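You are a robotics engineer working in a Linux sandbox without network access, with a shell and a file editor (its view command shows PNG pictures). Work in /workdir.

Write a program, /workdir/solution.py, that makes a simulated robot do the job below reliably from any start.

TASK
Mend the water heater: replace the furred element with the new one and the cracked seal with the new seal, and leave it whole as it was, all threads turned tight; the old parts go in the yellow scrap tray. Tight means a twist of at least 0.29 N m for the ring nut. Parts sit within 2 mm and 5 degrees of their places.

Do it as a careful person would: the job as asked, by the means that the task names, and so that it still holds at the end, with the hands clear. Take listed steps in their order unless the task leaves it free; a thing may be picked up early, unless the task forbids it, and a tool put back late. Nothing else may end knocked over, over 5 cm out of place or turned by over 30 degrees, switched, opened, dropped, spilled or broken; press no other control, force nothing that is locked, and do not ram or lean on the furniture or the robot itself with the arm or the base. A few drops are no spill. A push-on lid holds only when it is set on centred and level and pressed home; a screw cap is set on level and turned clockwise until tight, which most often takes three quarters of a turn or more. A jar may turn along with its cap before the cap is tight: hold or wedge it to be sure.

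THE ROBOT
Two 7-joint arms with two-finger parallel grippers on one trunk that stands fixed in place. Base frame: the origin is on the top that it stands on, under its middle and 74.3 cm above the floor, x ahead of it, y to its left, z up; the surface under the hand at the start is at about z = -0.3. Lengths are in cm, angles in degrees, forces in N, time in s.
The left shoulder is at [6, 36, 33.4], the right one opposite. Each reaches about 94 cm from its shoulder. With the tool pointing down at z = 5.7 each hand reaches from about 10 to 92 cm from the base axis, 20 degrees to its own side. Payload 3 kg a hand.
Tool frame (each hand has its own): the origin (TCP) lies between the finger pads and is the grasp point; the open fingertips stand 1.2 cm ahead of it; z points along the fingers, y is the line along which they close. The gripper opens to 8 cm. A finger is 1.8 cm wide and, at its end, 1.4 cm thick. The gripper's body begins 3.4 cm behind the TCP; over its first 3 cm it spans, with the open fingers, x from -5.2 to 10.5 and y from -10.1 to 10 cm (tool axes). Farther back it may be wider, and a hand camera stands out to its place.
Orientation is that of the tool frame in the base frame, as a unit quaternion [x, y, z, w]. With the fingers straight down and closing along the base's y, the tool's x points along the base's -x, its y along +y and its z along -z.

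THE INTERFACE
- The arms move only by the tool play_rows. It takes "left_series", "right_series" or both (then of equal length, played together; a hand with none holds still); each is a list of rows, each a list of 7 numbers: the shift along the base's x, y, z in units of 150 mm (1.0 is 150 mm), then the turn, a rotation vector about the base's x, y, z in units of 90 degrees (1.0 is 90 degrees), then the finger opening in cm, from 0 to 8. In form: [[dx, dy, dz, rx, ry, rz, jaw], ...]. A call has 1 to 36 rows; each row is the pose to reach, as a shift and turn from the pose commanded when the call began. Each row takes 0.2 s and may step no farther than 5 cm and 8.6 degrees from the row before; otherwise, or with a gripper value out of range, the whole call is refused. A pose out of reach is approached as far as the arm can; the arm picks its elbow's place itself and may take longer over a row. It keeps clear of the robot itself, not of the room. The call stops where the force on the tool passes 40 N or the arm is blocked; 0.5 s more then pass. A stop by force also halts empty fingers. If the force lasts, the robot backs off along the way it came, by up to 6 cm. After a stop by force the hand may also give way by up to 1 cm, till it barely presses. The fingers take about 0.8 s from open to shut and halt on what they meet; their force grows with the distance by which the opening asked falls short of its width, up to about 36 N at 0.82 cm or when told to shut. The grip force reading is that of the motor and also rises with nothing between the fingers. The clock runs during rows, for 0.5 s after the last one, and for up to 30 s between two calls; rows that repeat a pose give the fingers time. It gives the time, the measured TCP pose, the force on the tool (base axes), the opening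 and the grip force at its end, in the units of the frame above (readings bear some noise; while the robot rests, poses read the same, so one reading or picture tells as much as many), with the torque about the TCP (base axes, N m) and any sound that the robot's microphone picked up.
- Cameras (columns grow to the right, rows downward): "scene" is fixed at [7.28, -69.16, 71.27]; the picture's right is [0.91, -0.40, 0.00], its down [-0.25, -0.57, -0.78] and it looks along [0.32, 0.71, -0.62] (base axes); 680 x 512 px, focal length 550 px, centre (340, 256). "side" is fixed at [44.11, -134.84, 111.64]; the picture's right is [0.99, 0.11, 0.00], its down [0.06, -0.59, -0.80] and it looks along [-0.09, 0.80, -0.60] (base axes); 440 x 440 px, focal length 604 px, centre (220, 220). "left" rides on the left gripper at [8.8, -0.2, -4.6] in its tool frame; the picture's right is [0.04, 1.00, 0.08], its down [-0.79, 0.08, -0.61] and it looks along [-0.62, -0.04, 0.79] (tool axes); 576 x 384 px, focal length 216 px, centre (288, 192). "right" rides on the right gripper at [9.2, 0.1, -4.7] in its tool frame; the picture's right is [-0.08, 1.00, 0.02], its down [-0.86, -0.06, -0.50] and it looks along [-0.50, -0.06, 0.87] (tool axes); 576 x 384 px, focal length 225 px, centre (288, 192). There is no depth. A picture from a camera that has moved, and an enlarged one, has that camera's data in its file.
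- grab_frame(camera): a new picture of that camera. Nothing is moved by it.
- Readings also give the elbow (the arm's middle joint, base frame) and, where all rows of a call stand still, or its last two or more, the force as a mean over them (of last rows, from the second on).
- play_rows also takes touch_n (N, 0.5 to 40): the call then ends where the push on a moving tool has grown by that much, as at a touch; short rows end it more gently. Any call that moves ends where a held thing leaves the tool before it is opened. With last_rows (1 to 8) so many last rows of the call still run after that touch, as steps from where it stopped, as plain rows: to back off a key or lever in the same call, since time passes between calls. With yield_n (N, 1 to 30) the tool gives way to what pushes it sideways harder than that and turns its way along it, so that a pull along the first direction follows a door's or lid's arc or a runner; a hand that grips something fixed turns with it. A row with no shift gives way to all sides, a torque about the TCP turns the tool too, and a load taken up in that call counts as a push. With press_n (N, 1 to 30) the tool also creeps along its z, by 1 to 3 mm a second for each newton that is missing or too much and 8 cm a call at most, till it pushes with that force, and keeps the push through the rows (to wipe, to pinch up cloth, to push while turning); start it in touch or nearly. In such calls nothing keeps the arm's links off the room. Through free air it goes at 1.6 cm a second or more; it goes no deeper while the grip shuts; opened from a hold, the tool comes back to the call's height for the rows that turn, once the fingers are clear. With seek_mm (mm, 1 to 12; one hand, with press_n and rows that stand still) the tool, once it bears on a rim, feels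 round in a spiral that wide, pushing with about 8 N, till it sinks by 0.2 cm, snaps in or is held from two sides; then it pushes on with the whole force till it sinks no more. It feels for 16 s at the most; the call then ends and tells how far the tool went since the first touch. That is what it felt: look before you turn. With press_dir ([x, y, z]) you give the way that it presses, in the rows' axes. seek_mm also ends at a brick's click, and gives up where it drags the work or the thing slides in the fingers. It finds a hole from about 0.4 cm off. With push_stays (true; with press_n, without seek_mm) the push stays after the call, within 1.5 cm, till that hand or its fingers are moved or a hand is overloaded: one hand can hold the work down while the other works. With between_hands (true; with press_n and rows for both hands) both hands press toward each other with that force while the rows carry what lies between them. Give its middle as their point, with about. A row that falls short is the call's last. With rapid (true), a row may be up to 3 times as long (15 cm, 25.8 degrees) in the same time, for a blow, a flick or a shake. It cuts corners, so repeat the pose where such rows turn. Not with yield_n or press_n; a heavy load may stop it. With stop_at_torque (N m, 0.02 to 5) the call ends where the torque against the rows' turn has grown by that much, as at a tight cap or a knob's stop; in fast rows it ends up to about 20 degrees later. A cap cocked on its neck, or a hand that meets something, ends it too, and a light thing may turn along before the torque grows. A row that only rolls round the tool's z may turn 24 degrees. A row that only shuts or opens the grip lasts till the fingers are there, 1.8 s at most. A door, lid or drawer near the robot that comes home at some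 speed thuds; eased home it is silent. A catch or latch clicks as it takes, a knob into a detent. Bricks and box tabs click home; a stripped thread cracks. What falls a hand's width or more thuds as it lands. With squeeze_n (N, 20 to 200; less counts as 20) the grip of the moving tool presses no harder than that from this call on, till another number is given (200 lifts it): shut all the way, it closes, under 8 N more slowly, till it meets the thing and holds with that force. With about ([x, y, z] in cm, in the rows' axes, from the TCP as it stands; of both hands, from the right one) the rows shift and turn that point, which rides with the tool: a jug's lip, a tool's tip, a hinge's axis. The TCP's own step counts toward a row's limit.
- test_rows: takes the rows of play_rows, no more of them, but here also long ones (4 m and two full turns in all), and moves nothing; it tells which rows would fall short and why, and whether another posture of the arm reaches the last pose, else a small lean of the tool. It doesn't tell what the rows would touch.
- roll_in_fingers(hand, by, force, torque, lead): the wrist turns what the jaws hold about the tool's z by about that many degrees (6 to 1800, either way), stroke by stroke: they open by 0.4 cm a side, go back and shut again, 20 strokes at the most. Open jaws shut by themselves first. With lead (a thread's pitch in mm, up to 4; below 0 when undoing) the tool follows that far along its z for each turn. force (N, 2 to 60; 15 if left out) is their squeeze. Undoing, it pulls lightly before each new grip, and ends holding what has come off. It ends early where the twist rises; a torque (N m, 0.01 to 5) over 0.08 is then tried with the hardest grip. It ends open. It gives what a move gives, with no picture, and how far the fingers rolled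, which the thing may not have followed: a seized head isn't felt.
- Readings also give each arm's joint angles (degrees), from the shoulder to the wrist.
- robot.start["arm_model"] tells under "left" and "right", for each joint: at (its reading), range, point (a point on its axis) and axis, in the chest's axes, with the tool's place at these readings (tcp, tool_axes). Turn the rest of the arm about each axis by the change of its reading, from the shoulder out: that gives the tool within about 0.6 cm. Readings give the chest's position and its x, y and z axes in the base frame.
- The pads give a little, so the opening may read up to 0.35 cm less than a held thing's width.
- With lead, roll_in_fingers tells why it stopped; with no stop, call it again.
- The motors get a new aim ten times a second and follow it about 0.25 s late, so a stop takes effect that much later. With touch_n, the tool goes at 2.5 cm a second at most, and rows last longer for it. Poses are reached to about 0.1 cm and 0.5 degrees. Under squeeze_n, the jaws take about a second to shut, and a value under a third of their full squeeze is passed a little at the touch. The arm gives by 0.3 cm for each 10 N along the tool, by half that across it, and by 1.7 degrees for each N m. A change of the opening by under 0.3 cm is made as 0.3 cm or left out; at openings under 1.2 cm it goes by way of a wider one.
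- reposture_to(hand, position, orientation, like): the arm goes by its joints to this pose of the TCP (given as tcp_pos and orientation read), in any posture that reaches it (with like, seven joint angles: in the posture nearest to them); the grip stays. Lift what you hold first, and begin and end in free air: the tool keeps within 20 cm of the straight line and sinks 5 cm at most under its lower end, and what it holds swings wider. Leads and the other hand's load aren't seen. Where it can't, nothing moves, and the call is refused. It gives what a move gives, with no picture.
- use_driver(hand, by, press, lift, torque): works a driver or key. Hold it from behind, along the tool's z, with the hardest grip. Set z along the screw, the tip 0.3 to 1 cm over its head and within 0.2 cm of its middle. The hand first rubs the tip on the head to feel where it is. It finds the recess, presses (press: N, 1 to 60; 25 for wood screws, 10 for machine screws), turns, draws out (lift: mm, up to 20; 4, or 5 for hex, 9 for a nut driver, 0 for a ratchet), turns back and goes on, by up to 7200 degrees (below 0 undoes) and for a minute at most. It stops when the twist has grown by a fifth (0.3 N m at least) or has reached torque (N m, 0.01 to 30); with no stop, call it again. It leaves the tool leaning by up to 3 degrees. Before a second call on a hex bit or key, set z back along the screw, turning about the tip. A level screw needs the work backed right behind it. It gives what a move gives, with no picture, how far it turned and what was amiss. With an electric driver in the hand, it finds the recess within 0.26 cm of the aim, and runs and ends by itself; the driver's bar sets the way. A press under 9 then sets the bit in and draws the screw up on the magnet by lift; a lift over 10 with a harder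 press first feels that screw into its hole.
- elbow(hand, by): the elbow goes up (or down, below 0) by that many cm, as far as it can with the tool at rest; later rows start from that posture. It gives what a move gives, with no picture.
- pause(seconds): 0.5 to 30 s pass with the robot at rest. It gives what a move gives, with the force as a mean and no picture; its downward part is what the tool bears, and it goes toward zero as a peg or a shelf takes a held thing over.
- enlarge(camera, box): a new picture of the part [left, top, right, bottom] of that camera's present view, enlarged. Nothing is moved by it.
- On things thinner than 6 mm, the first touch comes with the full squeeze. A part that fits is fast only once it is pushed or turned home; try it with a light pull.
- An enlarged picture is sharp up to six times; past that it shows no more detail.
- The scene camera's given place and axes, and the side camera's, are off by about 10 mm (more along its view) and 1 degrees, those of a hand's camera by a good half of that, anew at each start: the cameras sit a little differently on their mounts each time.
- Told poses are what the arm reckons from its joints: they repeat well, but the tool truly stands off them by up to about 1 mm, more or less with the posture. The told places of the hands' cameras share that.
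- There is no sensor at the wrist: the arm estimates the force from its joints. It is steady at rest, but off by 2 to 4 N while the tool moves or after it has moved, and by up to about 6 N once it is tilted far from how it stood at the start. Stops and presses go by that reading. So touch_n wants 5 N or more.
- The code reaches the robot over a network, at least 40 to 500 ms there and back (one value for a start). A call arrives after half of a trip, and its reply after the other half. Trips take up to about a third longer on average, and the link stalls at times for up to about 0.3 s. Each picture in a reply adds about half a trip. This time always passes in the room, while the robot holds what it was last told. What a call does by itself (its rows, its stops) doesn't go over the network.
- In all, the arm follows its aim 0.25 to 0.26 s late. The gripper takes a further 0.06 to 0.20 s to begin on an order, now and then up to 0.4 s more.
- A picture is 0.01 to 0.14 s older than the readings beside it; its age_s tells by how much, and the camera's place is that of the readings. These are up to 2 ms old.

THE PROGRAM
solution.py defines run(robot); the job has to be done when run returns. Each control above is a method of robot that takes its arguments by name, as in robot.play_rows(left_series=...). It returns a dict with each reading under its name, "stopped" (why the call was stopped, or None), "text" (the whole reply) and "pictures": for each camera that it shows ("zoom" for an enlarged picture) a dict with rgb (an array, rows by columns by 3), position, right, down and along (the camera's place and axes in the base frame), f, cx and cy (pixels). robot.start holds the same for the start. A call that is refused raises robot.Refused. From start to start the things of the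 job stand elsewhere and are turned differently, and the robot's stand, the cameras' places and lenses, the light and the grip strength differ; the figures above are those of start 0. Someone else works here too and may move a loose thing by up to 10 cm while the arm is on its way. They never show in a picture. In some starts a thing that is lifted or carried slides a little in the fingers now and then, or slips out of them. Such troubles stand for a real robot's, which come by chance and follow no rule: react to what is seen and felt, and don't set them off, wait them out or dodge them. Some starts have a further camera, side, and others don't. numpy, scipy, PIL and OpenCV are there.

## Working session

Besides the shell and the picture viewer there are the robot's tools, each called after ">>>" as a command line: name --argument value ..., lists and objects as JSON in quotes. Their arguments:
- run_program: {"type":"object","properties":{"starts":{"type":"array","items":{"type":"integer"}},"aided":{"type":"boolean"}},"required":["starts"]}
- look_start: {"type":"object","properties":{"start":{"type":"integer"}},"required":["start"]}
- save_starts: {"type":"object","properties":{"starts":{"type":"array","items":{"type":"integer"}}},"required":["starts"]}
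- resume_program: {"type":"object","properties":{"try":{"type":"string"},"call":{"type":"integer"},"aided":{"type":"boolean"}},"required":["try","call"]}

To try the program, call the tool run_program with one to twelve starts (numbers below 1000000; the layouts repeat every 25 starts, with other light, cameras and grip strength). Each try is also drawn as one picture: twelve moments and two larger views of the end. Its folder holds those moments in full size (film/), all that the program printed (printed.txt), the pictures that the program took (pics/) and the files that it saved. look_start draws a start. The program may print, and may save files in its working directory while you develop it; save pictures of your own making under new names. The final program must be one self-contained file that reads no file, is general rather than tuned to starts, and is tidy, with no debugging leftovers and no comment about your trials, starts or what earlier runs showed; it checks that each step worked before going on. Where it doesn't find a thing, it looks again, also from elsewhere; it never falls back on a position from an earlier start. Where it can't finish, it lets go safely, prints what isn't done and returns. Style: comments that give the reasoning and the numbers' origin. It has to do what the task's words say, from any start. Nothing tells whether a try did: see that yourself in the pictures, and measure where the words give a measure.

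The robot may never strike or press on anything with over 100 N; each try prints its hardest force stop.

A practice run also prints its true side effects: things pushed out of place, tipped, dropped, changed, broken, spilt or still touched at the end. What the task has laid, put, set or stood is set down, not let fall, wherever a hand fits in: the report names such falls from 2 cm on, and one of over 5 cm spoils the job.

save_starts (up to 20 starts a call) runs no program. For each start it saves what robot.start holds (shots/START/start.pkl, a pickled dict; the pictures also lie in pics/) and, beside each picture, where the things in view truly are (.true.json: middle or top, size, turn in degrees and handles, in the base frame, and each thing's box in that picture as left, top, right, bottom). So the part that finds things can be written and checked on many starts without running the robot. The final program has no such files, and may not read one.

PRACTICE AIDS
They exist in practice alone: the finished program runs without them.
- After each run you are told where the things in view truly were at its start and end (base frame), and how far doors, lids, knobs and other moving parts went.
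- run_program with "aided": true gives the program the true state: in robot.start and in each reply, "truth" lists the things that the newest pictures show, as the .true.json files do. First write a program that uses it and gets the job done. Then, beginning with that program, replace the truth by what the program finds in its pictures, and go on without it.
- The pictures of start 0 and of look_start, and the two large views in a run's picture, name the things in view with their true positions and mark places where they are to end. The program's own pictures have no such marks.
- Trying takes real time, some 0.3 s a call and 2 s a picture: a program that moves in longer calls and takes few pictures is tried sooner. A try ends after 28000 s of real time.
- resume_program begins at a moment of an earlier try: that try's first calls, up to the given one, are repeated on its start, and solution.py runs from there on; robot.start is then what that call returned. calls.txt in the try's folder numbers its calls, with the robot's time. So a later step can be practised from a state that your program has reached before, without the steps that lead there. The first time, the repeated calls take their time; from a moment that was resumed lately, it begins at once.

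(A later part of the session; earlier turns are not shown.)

```bash
cd /workdir && cat dev/src/b_motion*
```

```text
# ----------------------------------------------------------------------------
# The arms
# ----------------------------------------------------------------------------

ROW_CM, ROW_DEGREES = 15.0, 90.0  # the units of play_rows
FINGERTIP = 1.2                   # the fingertips stand this far ahead of the TCP
TOUCH_N = 6.0                     # clear of the 2 to 4 N that the force is off in motion


class Arm:
    """One arm: its readings, its kinematics, its bulk and checked moves."""

    def __init__(self, robot, name):
        self.robot, self.name = robot, name
        start = robot.start
        self.read(start)
        self.jaw = min(8.0, self.gap)
        self.parked = self.calibrated = False

        model = start['arm_model'][name]
        chest = shift(start['chest position'])
        chest[:3, :3] = np.transpose(start['chest axes'])
        tool = shift(model['tcp'])
        tool[:3, :3] = np.transpose(model['tool_axes'])
        self.model_tool = chest @ tool
        self.model_joints = np.array(model['at'])
        self.joint_points = carry(chest, np.array(model['point']))
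        self.joint_axes = unit(np.array(model['axis']) @ chest[:3, :3].T)
        self.joint_ranges = np.array(model['range'])
        self.shoulder = self.joint_points[0]
        # The tool's yaw, counted from the arm's heading, at the middle of the last joint's range.
        self.easy_yaw = -self.joint_ranges[6].mean() * self.joint_axes[0, 2]

        self.mount = np.linalg.inv(self.pose) @ camera_pose(start['pictures'][name])
        self.camera_error = np.eye(4)  # the camera's true pose in its told frame, once calibrated
        self.body_points = np.concatenate([box_points(*box) for box in self.body_boxes()])

    def read(self, reply):
        self.pose = shift(reply[self.name + '_tcp_pos'])
        self.pose[:3, :3] = Rotation.from_quat(reply[self.name + '_orientation']).as_matrix()
        self.gap = reply[self.name + '_finger_gap']
        self.twist = reply[self.name + '_ft_torque'][2]  # DEV
        self.joints = np.array(reply[self.name + '_joint angles'])

    # -- kinematics ----------------------------------------------------------

    def forward(self, joints):
        """For many postures: the tool poses, and a point on and the axis of each joint."""
        moved = np.tile(np.eye(4), (len(joints), 1, 1))
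        points, axes = [], []
        for angles, point, axis in zip((joints - self.model_joints).T, self.joint_points, self.joint_axes):
            points.append(moved[:, :3, :3] @ point + moved[:, :3, 3])
            axes.append(moved[:, :3, :3] @ axis)
            step = np.tile(np.eye(4), (len(joints), 1, 1))
            step[:, :3, :3] = Rotation.from_rotvec(np.outer(angles, axis), degrees=True).as_matrix()
            step[:, :3, 3] = point - step[:, :3, :3] @ point
            moved = moved @ step
        return moved @ self.model_tool, np.stack(points, 1), np.stack(axes, 1)

    def postures(self, poses):
        """Elbow-up postures for tool poses: joint angles, points in the forearm, degrees left to the limits."""
        poses = np.array(poses)
        joints = np.tile([0.0, 20, 0, 120, 0, 40, 0], (len(poses), 1))  # half stretched, tool down
        sense = self.joint_axes[0, 2]
        for row, pose in zip(joints, poses):
            bearing = heading(place_of(pose) - self.shoulder)
            row[[0, 2, 6]] = sense * np.array([bearing / 2, bearing / 2, bearing - self.yaw_and_swing(pose)[0]])
        free = [0, 1, 3, 4, 5, 6]  # the third joint takes half the swing, which keeps a folded elbow from sticking out
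        for _ in range(15):
            tools, points, axes = self.forward(joints)
            spin = Rotation.from_matrix(poses[:, :3, :3] @ tools[:, :3, :3].transpose(0, 2, 1)).as_rotvec()
            # A radian counts as 30 cm, about a link's length.
            error = np.c_[(poses[:, :3, 3] - tools[:, :3, 3]) / 30, spin]
            rates = np.concatenate([np.cross(axes, tools[:, None, :3, 3] - points) / 30, axes], 2)[:, free]
            step = np.linalg.solve(rates @ rates.transpose(0, 2, 1) + 1e-3 * np.eye(6), rates @ error[..., None])
            joints[:, free] += np.degrees(np.clip(step[..., 0], -0.5, 0.5))
        spare = np.minimum(joints - self.joint_ranges[:, 0], self.joint_ranges[:, 1] - joints)
        wrist_sides = [points[:, 5] + side * axes[:, 5] for side in (-5, 5)]
        forearms = np.stack([*np.linspace(points[:, 3], points[:, 5], 6), *wrist_sides], 1)
        return joints, forearms, np.where(length(error) < 0.01, spare.min(axis=1), -99)

    def middle_yaw(self, place):
        """The yaw of a tool that points down at a place, at the middle of the wrist's range."""
        return heading(place - self.shoulder) + self.easy_yaw

    def yaw_and_swing(self, pose):
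        """A tool pose as a yaw, unwrapped into the wrist's range, and a swing off the vertical."""
        quaternion = Rotation.from_matrix((pose @ turn(-180 * Y))[:3, :3]).as_quat()
        middle = self.middle_yaw(place_of(pose))
        yaw = middle + wrap(2 * np.degrees(np.arctan2(quaternion[2], quaternion[3])) - middle)
        level = pointing_down(place_of(pose), yaw)
        return yaw, level[:3, :3].T @ turn_between(level, pose)

    # -- bulk ----------------------------------------------------------------

    @staticmethod
    def finger_boxes(opening):
        """Each finger's tip, as the robot's data give it, and its cranked shank."""
        half = opening / 2
        right = [((-0.9, half, -0.7), (0.9, half + 1.4, FINGERTIP)),
                 ((-1.1, half + 0.3, -3.4), (1.1, half + 2.7, -0.3))]
        return right + [((a[0], -b[1], a[2]), (b[0], -a[1], b[2])) for a, b in right]

    @staticmethod
    @functools.cache
    def finger_points(opening):
        return np.concatenate([box_points(*box, spacing=0.8) for box in Arm.finger_boxes(opening)])

    def body_boxes(self):
        """Gripper body, side box, camera, its bracket and the wrist, as seen from the side."""
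        lens = place_of(self.mount)
        return [((-2.2, -10.3, -14), (2.2, 10.3, -3.4)),
                ((-5.2, -1.8, -8), (-2.2, 1.8, -4.4)),
                (lens + (-1.9, -1.6, -3.5), lens + (2.0, 1.6, 0.4)),
                ((2.2, -0.6, -9.6), (7.5, 0.6, -6.6)),
                ((-4.2, -4.2, -29), (4.2, 4.2, -11))]

    # -- moves ---------------------------------------------------------------

    def path(self, start, end, pace, least=1):
        """Poses from start to end, at most pace apart. They swing round the shoulder,
        so that the arm never has to fold up more on the way than at either end."""
        def unpack(pose):
            offset = place_of(pose) - self.shoulder
            yaw, swing = self.yaw_and_swing(pose)
            return np.r_[length(offset[:2]), heading(offset), offset[2], yaw, swing]

        first, last = unpack(start), unpack(end)
        if length(place_of(end) - place_of(start)) < 20 and length(turn_between(start, end)) < 20:
            last[3] = first[3] + wrap(last[3] - first[3])  # a small move never goes the long way round
        change = last - first
        travel = length(change[:3] * (1, np.radians(max(first[0], last[0])), 1))
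        turning = abs(change[3]) + length(change[4:])
        count = max(least, int(max(travel / pace, turning / 8.0)) + 1)  # a row may turn by 8.6 degrees
        poses = []
        for share in np.arange(1, count + 1) / count:
            now = first + share * change
            place = self.shoulder + carry(turn(now[1] * Z), np.array([now[0], 0, now[2]]))
            poses.append(pointing_down(place, now[3]) @ turn(now[4:]))
        return poses

    def rows(self, start, poses):
        """The rows for poses. A turn that passes 180 degrees goes on counting, rather than flip its sign."""
        rows, spin = [], np.zeros(3)
        for pose in poses:
            short = turn_between(start, pose)
            spin = short if length(short - spin) < 180 else short - 360 * unit(short)
            rows.append(np.r_[place_of(pose - start) / ROW_CM, spin / ROW_DEGREES, self.jaw].tolist())
        return rows

    def play(self, rows, **options):
        reply = self.robot.play_rows(**{self.name + '_series': np.array(rows, float).tolist()}, **options)
        self.read(reply); LOG(self, rows, options, reply)  # DEV
        return self.outcome(reply)

    def outcome(self, reply):
        """Returns whether a stop that was asked for ended a move; other stops are setbacks."""
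        self.read(reply)
        stop = reply['stopped']
        if stop and 'passed its limit' in stop:
            raise Overload('the hand met too much force')
        if stop and 'asked' not in stop:
            raise Setback(stop.split(';')[0])
        if 'out of reach' in reply['text']:
            raise Setback('a pose was out of reach')
        return bool(stop)

    def follow(self, poses, **options):
        """Goes through poses, in calls short enough to keep each turn under 180 degrees."""
        start = self.pose
        for index in range(0, len(poses), 21):
            part = poses[index:index + 21]
            if self.play(self.rows(start, part + part[-1:]), **options):  # the repeated row lets it settle
                return True
            start = part[-1]
        return False

    def move(self, pose, pace=3.0, **options):
        return self.follow(self.path(self.pose, pose, pace), **options)

    def rise(self, height, pace=2.0, **options):
        return self.move(shift(height * Z) @ self.pose, pace, **options)

    def straighten(self):
        """Rows let the elbow wander a little further with every loop. This takes it back, in free air."""
        joints = self.postures([self.pose])[0][0]
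        if np.abs(joints - self.joints).max() > 12:
            DBG('   straighten', self.name, np.round(self.joints), np.round(joints))  # DEV
            with contextlib.suppress(self.robot.Refused):
                self.outcome(self.robot.reposture_to(
                    hand=self.name, position=place_of(self.pose).tolist(), like=joints.tolist(),
                    orientation=Rotation.from_matrix(self.pose[:3, :3]).as_quat().tolist()))

    def can_follow(self, poses):
        """Asks the robot, which also knows its own body, whether the poses are in reach."""
        stride = len(poses) // 36 + 1
        rows = self.rows(self.pose, poses[::-1][::stride][::-1])
        answer = self.robot.test_rows(**{self.name + '_series': rows})
        if 'fall short' in answer['text']: DBG('   test', self.name, np.round(place_of(poses[-1]), 1), answer['text'][answer['text'].find('('):][:150])  # DEV
        return 'fall short' not in answer['text']

    def set_jaw(self, opening):
        self.jaw = float(np.clip(opening, 0, 8))
        self.play([[0, 0, 0, 0, 0, 0, self.jaw]] * 3)

    def roll(self, angle, pace, lead=0.0, **options):
        """Turns about the vertical through the TCP, rising by lead for each turn anticlockwise."""
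        count = int(np.ceil(abs(angle) / pace))
        angles = np.arange(1, count + 1) * angle / count
        return self.play([[0, 0, lead * a / 360 / ROW_CM, 0, 0, a / ROW_DEGREES, self.jaw] for a in angles], **options)


def camera_pose(picture):
    pose = shift(picture['position'])
    axes = np.array([picture['right'], picture['down'], picture['along']]).T
    pose[:3, :3] = Rotation.from_matrix(axes).as_matrix()
    return pose
```

```bash
cd /workdir && ls runs/076_start319/ | head -40; grep -n "== " runs/076_start319/log.txt | cut -c1-120; awk '/== screw/{f=1} f' runs/076_start319/log.txt | cut -c1-220 | sed -n 1,60p
```

```text
calls.txt
ck_104.pkl
ck_130.pkl
ck_158.pkl
ck_214.pkl
ck_243.pkl
ck_273.pkl
ck_340.pkl
ck_46.pkl
data.pkl
film
film.png
log.txt
pics
printed.txt
solution.py
1:[0 0] == find the heater and the parts call 0
33:[76 36] == take the ring nut off call 46
55:[218 38] == put the furred element in the tray call 104
76:[264 44] == put the cracked seal in the tray call 130
95:[316 52] == fit the new seal call 158
129:[418 65] == fit the new element call 214
148:[476 72] == fit the new element call 243
174:[529 74] == screw the ring nut on tight call 273
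204:[680 76] == see that the old parts are still in the tray call 340
[529 74] == screw the ring nut on tight call 273
[533 74]   survey 1 []
[538 75]   go right [ 54.2 -10.    2.8] [30.0, array([-0.,  0., -0.])] cost 1.2 [3.4 0.  0. ]
[541 75]   saw#62 ring nut  [54.18 -9.99 -0.61] lean 0.6 yaw 180.0 s 1.064 [0.95] ERR [ 0.1   0.02 -0.05] tilt 0 dyaw -20.0
[542 75]   saw#63 ring nut  [54.18 -9.99 -0.6 ] lean 0.5 yaw 180.0 s 1.064 [0.95 0.93] ERR [ 0.1   0.02 -0.03] tilt 0 dyaw -20.0
[545 75]       r [54.16, -10.01, 2.88] F [0.3, 2.5, -1.0] T 0.04 gap 7.39 0.1 [ 14  33  13 125 -16  24  10] [6.0]   
[545 75]    lower False 0.04
[548 75]       r [54.14, -9.97, 4.88] F [0.1, 0.7, -1.5] T -0.03 gap 6.07 27.9 [ 13  30  14 126 -15  26   9] [32]   
[548 75]   saw#64 ring nut  [54.25 -9.94  1.43] lean 0.1 yaw 180.0 s 1.064 [0.9] ERR [ 0.15  0.07 -0.  ] tilt 0 dyaw -20.0
[548 75]    in hand [-0.09 -0.04 -0.03] [ 0.1 -0.5 -0. ]
[548 76]    route 0 40 [[54, -10, 7], [49, -14, 7], [45, -18, 12], [39, -21, 19], [33, -21, 19], [28, -18, 21], [27, -12, 23]]
[559 76]   go right [26.8 -9.6 15. ] [86.0, array([-0.,  1.,  0.])] cost 6.4 None
[560 76]   saw#65 ring nut  [26.79 -9.57 20.93] lean 0.1 yaw -123.5 s 1.064 [0.93] ERR [-0.02  0.13 -0.  ] tilt 0 dyaw -20.5
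[560 76]    in hand [ 0.04  0.03 -0.02] [0.  0.1 0. ]
[561 76]   saw#66 ring nut  [26.82 -9.49 18.66] lean 0.1 yaw -124.0 s 1.064 [0.92] ERR [0.01 0.11 0.02] tilt 0 dyaw -20.0
[561 76]    in hand [ 0.04 -0.    0.02] [-0.   0.1  0. ]
[568 76]       r [26.88, -9.54, 15.91] F [1.1, 2.7, -1.5] T 0.05 gap 6.07 28.0 [ 23 -19  34 166  20  32 -48] [6.0]   
[569 76]       r [26.85, -9.56, 15.57] F [0.4, 1.9, -2.4] T 0.05 gap 6.07 27.8 [ 23 -18  34 166  20  31 -48] [6.0]   
[569 76]    lower False -0.03
[571 76]       r [26.87, -9.54, 14.55] F [-0.6, 1.0, 0.7] T 0.06 gap 6.07 27.4 [ 22 -16  34 166  19  28 -48] [6.0] the force on the tool   
[571 76]    lower True -0.45
[587 76]       r [26.87, -9.5, 14.85] F [-0.9, 4.4, 0.9] T -0.08 gap 6.07 28.2 [  7 -21  53 166  33  31  42] [0.35]   
[606 76]       r [26.89, -9.5, 14.62] F [3.1, 1.6, -0.8] T -0.08 gap 6.07 27.6 [  7 -20  53 166  33  30  43] [0.35]   
[629 76]       r [26.85, -9.51, 14.5] F [0.6, 1.3, -0.2] T -0.02 gap 6.17 27.8 [  7 -20  53 166  32  30  43] [0.35]   
[648 76]       r [26.88, -9.5, 14.28] F [-0.7, -1.0, 0.7] T 0.07 gap 6.04 28.1 [  8 -19  52 166  32  29  43] [0.35]   
[665 76]       r [26.86, -9.52, 14.09] F [1.3, 1.0, -1.6] T 0.03 gap 6.01 25.4 [ 19 -15  38 167  22  26 -17] [0.35] the torque grew by the  
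[671 76]       r [26.82, -9.57, 14.18] F [-2.0, -0.4, -1.4] T -0.07 gap 5.97 27.2 [ 19 -16  38 167  21  28 -16] [0.45] the torque grew by the  
[677 76]       r [26.85, -9.53, 14.12] F [-0.5, 1.1, -0.8] T 0.29 gap 6.01 28.3 [ 19 -16  38 167  22  26 -16] [0.45] the torque grew by the  
[680 76]   saw#67 ring nut  [26.85 -9.47 10.2 ] lean 0.5 yaw -4.4 s 1.064 [0.97] ERR [ 0.06  0.04 -0.04] tilt 0 dyaw 47.6
[680 76]   seat ring nut [ 0.02  0.05 -0.18] lean 0.5 twist -0.0
[680 76] == see that the old parts are still in the tray call 340
[684 76]   survey 1 []
The heater is mended, and the old parts are in the tray.
[686 76] end elbow (38.7, 339.6) press None
```

```bash
cd /workdir && cat dev/src/f_pilot.py
```

```text
# ----------------------------------------------------------------------------
# Getting about. One arm works at a time, with the other raised out of its way.
# That is the right arm wherever it can reach, since the wall cramps the left.
# ----------------------------------------------------------------------------

SKY = 38.0         # a hand at this height clears the leaflet, the tallest thing on the bench
HUB = (35.0, 0.0)  # midway between the arms, the mast and the leaflet, a hand has room to turn round
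FOREARM = 5.4      # its radius
CARRY = 1.5        # cm a row: a third of the speed at which an element that lands on its foot would topple
# Margins to keep: a part and what it rests on are measured to a millimetre, the rest to about half a centimetre.
NARROW, AMPLE = 0.1, 0.6

# A way to grip a part or to set it down: the poses that the tool and the part then have.
Choice = namedtuple('Choice', 'cost arm tool place label')


class Pilot:
    """Chooses where a hand can work without touching anything, and takes it there."""

    def __init__(self, robot, bench):
        self.bench = bench
        self.arms = [Arm(robot, 'right'), Arm(robot, 'left')]
        self.load, self.in_hand = None, None  # the part that the hand holds, and its pose in the tool frame
        self.tried = []                       # the tool poses from which the present step has been attempted

    def use(self, arm):
        """Makes an arm the working one. The other points ahead, above the working wrist's highest reach."""
        for other in self.arms:
            if other is not arm and not other.parked:
                other.rise(max(0, SKY - other.pose[2, 3]), pace=4)
                other.straighten()
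                other.move(self.ready_pose(other), pace=4)
                other.straighten()
                other.move(pointing_down(other.shoulder + (40, 0, 50), tilt=-70), pace=4)
                other.parked = True
        if arm.parked:
            arm.parked = False
            arm.move(self.ready_pose(arm), pace=4)
        self.arm = arm

    @staticmethod
    def ready_pose(arm):
        """Straight ahead of the shoulder, so that the elbow stays in line as it folds back to park."""
        return pointing_down((arm.shoulder[0] + 44, 0.9 * arm.shoulder[1], SKY))

    def obstacles(self, arm, without=None):
        """The bench, all on it, and the shoulders: the working one swings about, the idle one lies across."""
        shoulders = [(Solid.drum(13, -12, 12) if other is arm else Solid.box((-7, -12.5, -12), (7, 12.5, 27)))
                     .at(shift(other.shoulder)) for other in self.arms]
        return [Solid([Z], [self.bench.level]), SIDE_WALL] + self.bench.solids_but(self.load, without) + shoulders

    def crowding(self, part, choice, margin, forearm, solids):
        """What it costs to work so near to things; infinite where the hand would come within a margin of one."""
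        arm, tool = choice.arm, choice.tool
        middle = carry(choice.place, part.middle * Z)
        hand, fingers = carry(tool, arm.body_points), carry(tool, arm.finger_points(part.opening))
        groups = [np.r_[hand, hand[::2] + HOVER * Z], fingers, fingers + 0.7 * Z, forearm,
                  np.linspace(place_of(tool @ arm.mount) + CLOSE * Z, middle + Z, 30),
                  np.r_[np.linspace(middle - 15 * Z, middle + 15 * Z, 120),
                        np.linspace(place_of(choice.place), 2 * middle - place_of(choice.place), 40)]]
        distances = np.array([solid.distance(np.concatenate(groups)) for solid in solids])
        starts = np.cumsum([0] + [len(group) for group in groups[:-1]])
        body, tips, flanks, links, sight, core = np.minimum.reduceat(distances, starts, axis=1).T
        apart = core > 0  # neither the part itself nor what it rests on
        links = links[:-len(self.arms)]  # the robot itself keeps the forearm off the shoulders
        if min(body.min(), tips.min()) < NARROW or body[apart].min() < margin or links.min() < FOREARM + margin:
            return np.inf
        return (3 * max(0, 3 - body[apart].min()) ** 2 + 20 * max(0, 0.9 - flanks[apart].min()) ** 2
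                + 15 * (sight[apart].min() < 0))

    def staleness(self, tool):
        """What has gone wrong from one pose is better tried with the hand turned, and better still elsewhere."""
        near = [pose for pose in self.tried if length(place_of(pose - tool)) < 6]
        return sum(3 + 3 * (length(turn_between(pose, tool)) < 25) for pose in near)

    def rank(self, part, choices, margin=AMPLE):
        """Yields the choices that are in reach and clear, the best first."""
        queue = []
        for arm in self.arms:
            own = [choice for choice in choices if choice.arm is arm]
            if not own:
                continue
            solids = self.obstacles(arm, part if isinstance(part, Seal) else None)  # a finger goes inside a seal
            for choice, joints, forearm, spare in zip(own, *arm.postures([choice.tool for choice in own])):
                roll = abs(joints[6] - arm.joint_ranges[6].mean())
                if spare > 2:  # of the wrist's 165 degrees each way, the controller's choice of elbow may take 30
                    strain = 0.5 * max(0, 20 - spare) + roll / 100 + max(0, roll - 130) + 15 * (arm.name == 'left')
                    cost = choice.cost + strain + self.staleness(choice.tool)
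                    queue.append((cost, len(queue), choice, (forearm, solids)))
        heapq.heapify(queue)
        while queue:  # clearances take time, so they are worked out only for choices that come to the top
            cost, order, choice, unchecked = heapq.heappop(queue)
            if unchecked:
                heapq.heappush(queue, (cost + self.crowding(part, choice, margin, *unchecked), order, choice, None))
            elif cost < np.inf:
                yield choice._replace(cost=cost)

    def placings(self, part, arm, in_hand, places):
        """Yields the ways for an arm that holds a part so to set it on one of the places, the best first."""
        grip = np.linalg.inv(in_hand)
        # Where it is to lean or lie, it is turned about its axis till the fingers close level.
        spins = [turn((side - heading(grip[:, 1])) * Z) for side in (-90, 90)]
        places = [(cost, place @ spin) for cost, place in places
                  for spin in (spins if lean(place) > 5 else [np.eye(4)])]
        choices = [Choice(cost, arm, place @ grip, place, None) for cost, place in places]
        return self.rank(part, [choice for choice in choices if lean(choice.tool) > 105])

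    def pickings(self, part, places, margin):
        """Yields the ways to grip a part from which the same hand can set it on one of the places."""
        choices = [Choice(cost, arm, tool, part.pose, label)
                   for cost, label, tool in part.grasps() for arm in self.arms]
        leads_there = {}
        for choice in self.rank(part, choices, margin):
            key = choice.arm, choice.label
            if key not in leads_there:
                in_hand = np.linalg.inv(choice.tool) @ part.pose
                leads_there[key] = any(self.placings(part, choice.arm, in_hand, places))
            if leads_there[key]:
                yield choice

    def bulk(self):
        """Points all over the hand and its load, in the tool frame, and how low the load would hang if it swung."""
        held = carry(self.in_hand, self.load.hull) if self.load else np.zeros((1, 3))
        return np.r_[self.arm.body_points, self.arm.finger_points(self.arm.jaw), held], length(held[:, ::2]).max()

    def room(self, poses):
        """For each tool pose, how near the hand, its load or the forearm comes to anything."""
        points = self.bulk()[0]
        hands, forearms = np.array([carry(pose, points) for pose in poses]), self.arm.postures(poses)[1]
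        things = [solid for solid in self.bench.solids_but(self.load) if solid not in ROBOT_SOLIDS]
        return np.min([solid.distance(hands).min(axis=1) for solid in self.obstacles(self.arm)]
                      + [solid.distance(forearms).min(axis=1) - FOREARM for solid in things], axis=0)

    def through(self, stops, pace):
        """The poses of a way through some stops, the first included."""
        return stops[:1] + [pose for leg in zip(stops, stops[1:]) for pose in self.arm.path(*leg, pace)]

    def detours(self, start, end, turning_place=None):
        """Yields the stops of ways from one pose to another. A hand that leans far
        sweeps less room if it stands up to turn round, so that is tried too."""
        ends = [start, end]
        upright = [pointing_down(place_of(pose), self.arm.yaw_and_swing(pose)[0]) for pose in ends]
        for first, last in [ends, upright] if min(map(lean, ends)) < 155 else [ends]:
            between = [shift(turning_place - place_of(pose)) @ pose for pose in (first, last) if turning_place]
            yield [start, first, *between, last, end]

    def low_crossings(self, goal):
        """Yields the poses of ways that carry the load low over the bare bench, where it does least harm
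        if it slips. The hand turns all along the way, or else only in its second or its first half."""
        arm, bench = self.arm, self.bench
        points, hang = self.bulk()
        solids = [Solid([Z], [bench.level])] + bench.solids_but(self.load)
        track = bench.bare_track(self.load, place_of(arm.pose), place_of(goal), arm.shoulder)
        marks = np.r_[0, np.cumsum(length(np.diff(track, axis=0)))]
        directness = (length(track[-1] - track[0]) + 1) / (marks[-1] + 1)
        for (before, after), stops in itertools.product(((0, 0), (1, 0), (0, 1)), self.detours(arm.pose, goal)):
            turning = self.through(stops, CARRY * directness * (1 + before + after))
            poses = np.array([arm.pose] * len(turning) * before + turning + [goal] * len(turning) * after)
            for axis in (0, 1):
                poses[:, axis, 3] = np.interp(np.linspace(0, marks[-1], len(poses)), marks, track[:, axis])
            hands = np.array([np.r_[carry(pose, points), [place_of(pose) - hang * Z]] for pose in poses])
            heights = poses[:, 2, 3] + np.max([solid.rise_over(hands, 2.5).max(axis=1) for solid in solids], axis=0)
            rows_apart = np.abs(np.arange(len(poses))[:, None] - np.arange(len(poses)))
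            poses[:, 2, 3] = (heights - 2.5 * np.maximum(0, rows_apart - 1)).max(axis=1)  # it climbs a row early
            if heights.max() < SKY:
                yield list(poses)

    def high_crossings(self, goal):
        """Yields the poses of level ways from over the tool's place to over a goal, the lowest first."""
        arm, bench = self.arm, self.bench
        points, hang = self.bulk()
        hang = max(hang, *(pose[2, 3] - carry(pose, points)[:, 2].min() for pose in (arm.pose, goal)))
        # From the height of a standing element, which someone may have moved into the way, to over the leaflet.
        for by_hub, height in itertools.product((False, True), bench.level + hang + np.arange(14.5, 36, 3.5)):
            first, last = (shift(max(0, height - pose[2, 3]) * Z) @ pose for pose in (arm.pose, goal))
            for stops in self.detours(first, last, by_hub and (*HUB, max(first[2, 3], last[2, 3]))):
                yield self.through(stops, 2.5 if self.load else 4)

    def routes(self, goal):
        """Yields clear ways to a pose: straight up, across, and straight down. The cramped ones come last."""
        arm, cramped = self.arm, []
        if length((goal - arm.pose)[:2, 3]) < 2 and length(turn_between(arm.pose, goal)) < 10:
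            yield arm.path(arm.pose, goal, 2.5)
        here, there = self.room([arm.pose, goal]) - 0.2  # no way can be roomier than its ends
        keep_low = self.load and all(thing.found for thing in self.bench.loose_things())
        for across in itertools.chain(self.low_crossings(goal) if keep_low else (), self.high_crossings(goal)):
            route = arm.path(arm.pose, across[0], 2.5) + across[1:] + arm.path(across[-1], goal, 2.5)
            room = self.room(across[::2])
            lack = (np.maximum(0, np.clip(there, 0, 1.5) - room) ** 3).sum()
            if not lack:
                if self.load: DBG('   route', len(cramped), len(route), [np.round(place_of(p)).astype(int).tolist() for p in route[::len(route) // 7 + 1]])  # DEV
                yield route
            elif room.min() > min(0, here):
                cramped.append((lack, route))
        for cost, route in sorted(cramped, key=lambda entry: entry[0]): DBG('   cramped', round(cost, 1), [np.round(place_of(p)).astype(int).tolist() for p in route[::len(route) // 7 + 1]]); break  # DEV
        if not cramped: DBG('   no route', np.round(place_of(goal)), round(here, 1), round(there, 1))  # DEV
        yield from (route for _, route in sorted(cramped, key=lambda entry: entry[0]))

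    def travel(self, tool, height=0.0):
        """Goes to a height over a tool pose. Returns False if the robot says that it cannot get there and down."""
        above = shift(height * Z) @ tool
        for route in itertools.islice(self.routes(above), 3):
            if self.arm.can_follow(route + self.arm.path(above, tool, 3)):
                self.arm.follow(route)
                return True
        return False


# ----------------------------------------------------------------------------
# Finding things
# ----------------------------------------------------------------------------

# Places of the right hand's camera, and yaws of its tool, from which it overlooks all that the arms
# reach. Between them the first four see every side of the heater and of the leaflet.
# The rest serve for looking again from elsewhere.
STATIONS = [((26, -16, 55), 0), ((26, 12, 55), 0), ((41, 14, 58), 180), ((54, -10, 52), 180),
            ((44, -30, 46), 120), ((40, 0, 46), 90), ((38, 18, 46), 30), ((22, 0, 42), 0)]


class Scout:
    """Finds things with the working hand's camera, and keeps what is known of the bench up to date."""

    def __init__(self, pilot, bench):
        self.pilot, self.bench = pilot, bench

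    def tour(self):
        """Yields a whole picture from each station in reach. The camera looks 15 degrees off the vertical."""
        if not self.pilot.load:
            self.pilot.use(self.pilot.arms[0])
        arm = self.pilot.arm
        for place, yaw in STATIONS:
            tool = pointing_down((0, 0, 0), yaw, lean(arm.mount) - 15)
            if self.pilot.travel(shift(place - place_of(tool @ arm.mount)) @ tool):
                arm.straighten()
                yield look(arm)

    def explore(self):
        """The first look round. The heater comes first, since it serves to calibrate the camera."""
        bench, views = self.bench, []
        self.pilot.arm.rise(max(0, SKY - self.pilot.arm.pose[2, 3]))  # nothing is known yet, so keep above it all
        for view in self.tour():
            views.append(view)
            if len(views) >= 4 and self.find_heater(views[-4:]):
                break
        else:
            raise GiveUp('the heater is nowhere to be seen')
        for thing in (bench.leaflet, bench.wall):
            self.find(thing, views)
        self.calibrate()
        self.survey(bench.loose_things(), views[1:4])

    def find_heater(self, views):
        heater = self.bench.heater
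        self.pilot.arm.camera_error, heater.size, heater.pose, heater.found = np.eye(4), np.ones(3), None, False
        poses, reach = next(self.bench.haunts(heater))
        return self.measure_heater(sweep(heater.shape, poses, views, reach, heater.step)[:10], views)

    def measure_heater(self, poses, views):
        """Takes the best fit from some guesses, if the views bear it out. Returns whether they do.
        A camera that sits far aside sets its views at odds; then the fit begins again from seats all round."""
        bench, heater, arm = self.bench, self.bench.heater, self.pilot.arm
        fits, known_error = [self.fit_heater(pose, views) for pose in poses], arm.camera_error
        for offset in [*0.8 * spokes(6), *1.6 * spokes(10), None]:
            sighting, camera_error = max(fits, key=lambda each: each[0].shares.mean())
            if offset is None or (sighting.shares.min() > SEEN and sighting.shares.mean() > SURE):
                break
            arm.camera_error = shift(offset)
            frame = sweep(bench.heater_shape(), [sighting.pose @ grown(heater.size)], views, 2, 0.5)[0]
            fits.append(self.fit_heater(frame @ grown(1 / heater.size), views))
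        DBG('  heater', np.round([each[0].shares.mean() for each in fits], 2))  # DEV
        if sighting.shares.mean() <= SEEN:
            arm.camera_error = known_error
            return False
        heater.accept(sighting)
        arm.camera_error, bench.level = camera_error, heater.pose[2, 3]
        return True

    def fit_heater(self, pose, views):
        """Fits the heater's pose and size, and how the camera truly sits: about 0.5 cm and 0.5 degrees off."""
        def guess(numbers):
            camera_error = self.pilot.arm.camera_error @ shift(numbers[7:10]) @ turn(numbers[10:])
            return nudged(pose, numbers), self.bench.heater.size * (1 + numbers[6]), camera_error

        def to_cameras(numbers):
            better, size, camera_error = guess(numbers)
            return np.linalg.inv([view.told @ camera_error for view in views]) @ better @ grown(size)

        spreads = (1, 1, 0.6, 0, 0, 5, 0.04, 0.4, 0.4, 0.7, 0.5, 0.5, 0.5)
        numbers, shares = fit(self.bench.heater_shape(), views, to_cameras, spreads, np.geomspace(1.4, 0.1, 12))
        better, size, camera_error = guess(numbers)
        return Sighting(better, size, shares), camera_error

    def calibrate(self):
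        """Looks at the heater from all round. It is bolted down, so the views agree on it only once
        the camera's seat is known. They come nearer as its place grows surer."""
        bench, arm, views = self.bench, self.pilot.arm, []
        for yaw, tilt, height in ((70, 10, 20), (-10, 25, 12), (120, 0, 7), (40, 0, 12), (-60, 0, 6),
                                  (-130, -10, 9), (-100, 20, 20)):
            neck = carry(bench.heater.frame, SEAL_SEAT * Z)
            facing = arm.middle_yaw(neck) + np.sign(arm.easy_yaw) * yaw
            self.pilot.travel(pointing_down(neck + height * Z, facing, tilt))
            views.append(look(arm, bench.heater_shape(), bench.heater.frame))
            agree = len(views) > 1 and self.measure_heater([bench.heater.pose], views)
        arm.straighten()
        if not agree:
            raise Setback('the views of the heater do not agree')
        arm.calibrated = True
        if not bench.parts:
            bench.stock()
            bench.old_element.find_pins(views)

    def survey(self, things, views=()):
        """Goes round the stations till each thing has been seen where it was or, once there are
        four views to search, found anew."""
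        views, missing = list(views), list(things)
        for view in self.tour():
            views.append(view)
            missing = [thing for thing in missing if not (thing.found and thing.shows_in(view))]
            DBG('  survey', len(views), [thing.name for thing in missing])  # DEV
            if len(views) >= 4:
                missing.sort(key=lambda thing: not thing.found)  # a dropped part must not claim its twin's place
                for thing in missing:
                    thing.found = False
                missing = [thing for thing in missing if not self.find(thing, views[-4:])]
            if not missing:
                return

    def find(self, thing, views):
        """Searches the views for a thing, away from all that is already found."""
        suspects = []
        for poses, reach in self.bench.haunts(thing):
            fresh = self.search(thing, views, poses, reach)
            DBG('  find', thing.name, reach, [(round(c, 2), np.round(place_of(s.pose)).tolist()) for c, s in sorted(fresh, key=lambda e: -e[0])[:3]])  # DEV
            suspects += fresh
            # The heater is so rich in edges that no match on it ends the search.
            if reach > 2 and any(score > (SEEN + SURE) / 2 for score, _ in fresh):
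                break
        for score, sighting in sorted(suspects, key=lambda suspect: -suspect[0])[:3]:
            if isinstance(thing, Part) and score > LIKELY:
                self.confirm(thing, sighting, views)
            elif score > SEEN:
                thing.accept(sighting)
            if thing.found:
                break
        return thing.found

    def search(self, thing, views, poses, reach):
        """Rows of score and sighting for the best matches within reach of the poses."""
        taken = self.bench.solids_but(thing) if reach > 2 else []
        if taken and thing.twin and thing.twin.found:  # it would draw every frame to itself
            taken.append(Solid.drum(2, -1, 5).at(shift(place_of(thing.twin.pose))))
        frames = sweep(thing.shape, [pose @ grown(thing.size) for pose in poses], views, reach, thing.step, taken)
        sightings = [thing.measure(frame @ grown(1 / thing.size), views, 2.5 * thing.step) for frame in frames[:8]]
        return [(mostly(sighting.shares) - thing.doubt(sighting.pose, taken), sighting) for sighting in sightings
                if taken or sighting.pose[2, 3] > poses[0][2, 3] - 1]  # the bare neck looks like a seal sunk into it

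    def confirm(self, part, sighting, views):
        """A part is small, so it takes an enlarged picture to be sure of it: from here, or else from
        where it showed best."""
        arm = self.pilot.arm
        for tool in (None, views[sighting.shares.argmax()].told @ np.linalg.inv(arm.mount)):
            if tool is None or (length(place_of(tool - arm.pose)) > 1 and self.pilot.travel(tool)):
                if part.locate(views + [self.bench.close_up(arm, part, sighting.pose)], [sighting.pose]):
                    self.bench.settle(part)
                    return
        part.missed_at.append(place_of(sighting.pose))
```

```bash
cd /workdir && ls runs | tail -5; cat runs/079_start319/printed.txt | cut -c1-200 | head -40; cat runs/078_start319/printed.txt | cut -c1-600 | head -20; cat solution.py | head -40
```

```text
076_start322
076_start323
077_start319
078_start319
079_start319
[26.8, -9.54, 15.54] [-1.0, 1.1, -1.2] [-0.11, 0.05, 0.06] 6.07 ([26.8, -9.5, 13.8], 0) 
[26.79, -9.55, 15.44] [-0.6, 0.1, -1.5] [-0.02, 0.07, 0.06] 6.07 ([26.8, -9.5, 13.7], 0) 
[26.8, -9.55, 15.33] [-1.1, 0.0, -1.7] [-0.03, -0.01, 0.11] 6.07 ([26.8, -9.5, 13.6], 0) 
[26.8, -9.53, 15.21] [-1.1, 0.5, -0.8] [-0.08, 0.0, 0.09] 6.07 ([26.8, -9.5, 13.5], 0) 
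[26.8, -9.56, 15.11] [-1.3, 0.9, -1.0] [-0.15, -0.08, 0.06] 6.07 ([26.8, -9.5, 13.4], 0) 
[26.8, -9.55, 15.0] [-0.7, 0.5, -1.0] [-0.14, 0.06, 0.07] 6.07 ([26.8, -9.5, 13.2], 0) 
[26.78, -9.54, 14.89] [-1.4, 0.4, -1.4] [-0.11, -0.01, 0.03] 6.07 ([26.8, -9.5, 13.1], 0) 
[26.79, -9.54, 14.89] [-1.3, 0.5, -1.4] [-0.12, 0.0, 0.03] 6.07 ([26.8, -9.5, 13.1], 0) 
[26.79, -9.55, 14.77] [-1.2, 0.3, -1.5] [-0.11, -0.05, 0.04] 6.07 ([26.8, -9.5, 13.0], 0) 
[26.84, -9.56, 14.64] [-0.2, -0.2, -2.7] [0.02, 0.0, 0.05] 6.07 ([26.8, -9.5, 12.9], 0) 
[26.86, -9.56, 14.56] [1.2, 0.3, -1.5] [-0.06, -0.09, 0.08] 6.07 ([26.8, -9.5, 12.8], 0) 
[26.86, -9.56, 14.56] [-0.5, -0.2, 0.7] [-0.05, -0.07, 0.06] 6.07 ([26.8, -9.5, 12.8], 0) 
[26.86, -9.56, 14.56] [-1.2, -1.2, 3.7] [-0.06, -0.05, 0.06] 6.07 ([26.8, -9.5, 12.8], 0) 
[26.86, -9.56, 14.56] [-1.9, -2.1, 7.0] [-0.06, -0.02, 0.07] 6.07 ([26.8, -9.5, 12.8], 0) 
[26.86, -9.56, 14.56] [-2.9, -3.2, 10.3] [-0.07, -0.01, 0.08] 6.07 ([26.8, -9.5, 12.8], 0) 
[26.86, -9.56, 14.56] [-3.8, -4.1, 13.3] [-0.1, -0.04, 0.09] 6.07 ([26.8, -9.5, 12.8], 0) 
stopped in row 11 (right hand): the force on the tool passed its limit at 66 N (the readings are from after the stop); the commanded pose is now the measured one
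def run(robot):
    for k in range(16):
        r = robot.play_rows(right_series=[[0, 0, -0.1 / 15, 0, 0, 0, 0]] * 3)
        t = [t for t in robot.grab_frame(camera='right')['truth'] if t['name'] == 'ring nut']
        print(r['right_tcp_pos'], r['right_force'], r['right_ft_torque'], r['right_finger_gap'], t and (t[0]['centre'], t[0].get('tilt')), (r['stopped'] or '')[30:90])
        if r['stopped'] or r['right_force'][2] > 12: break
```

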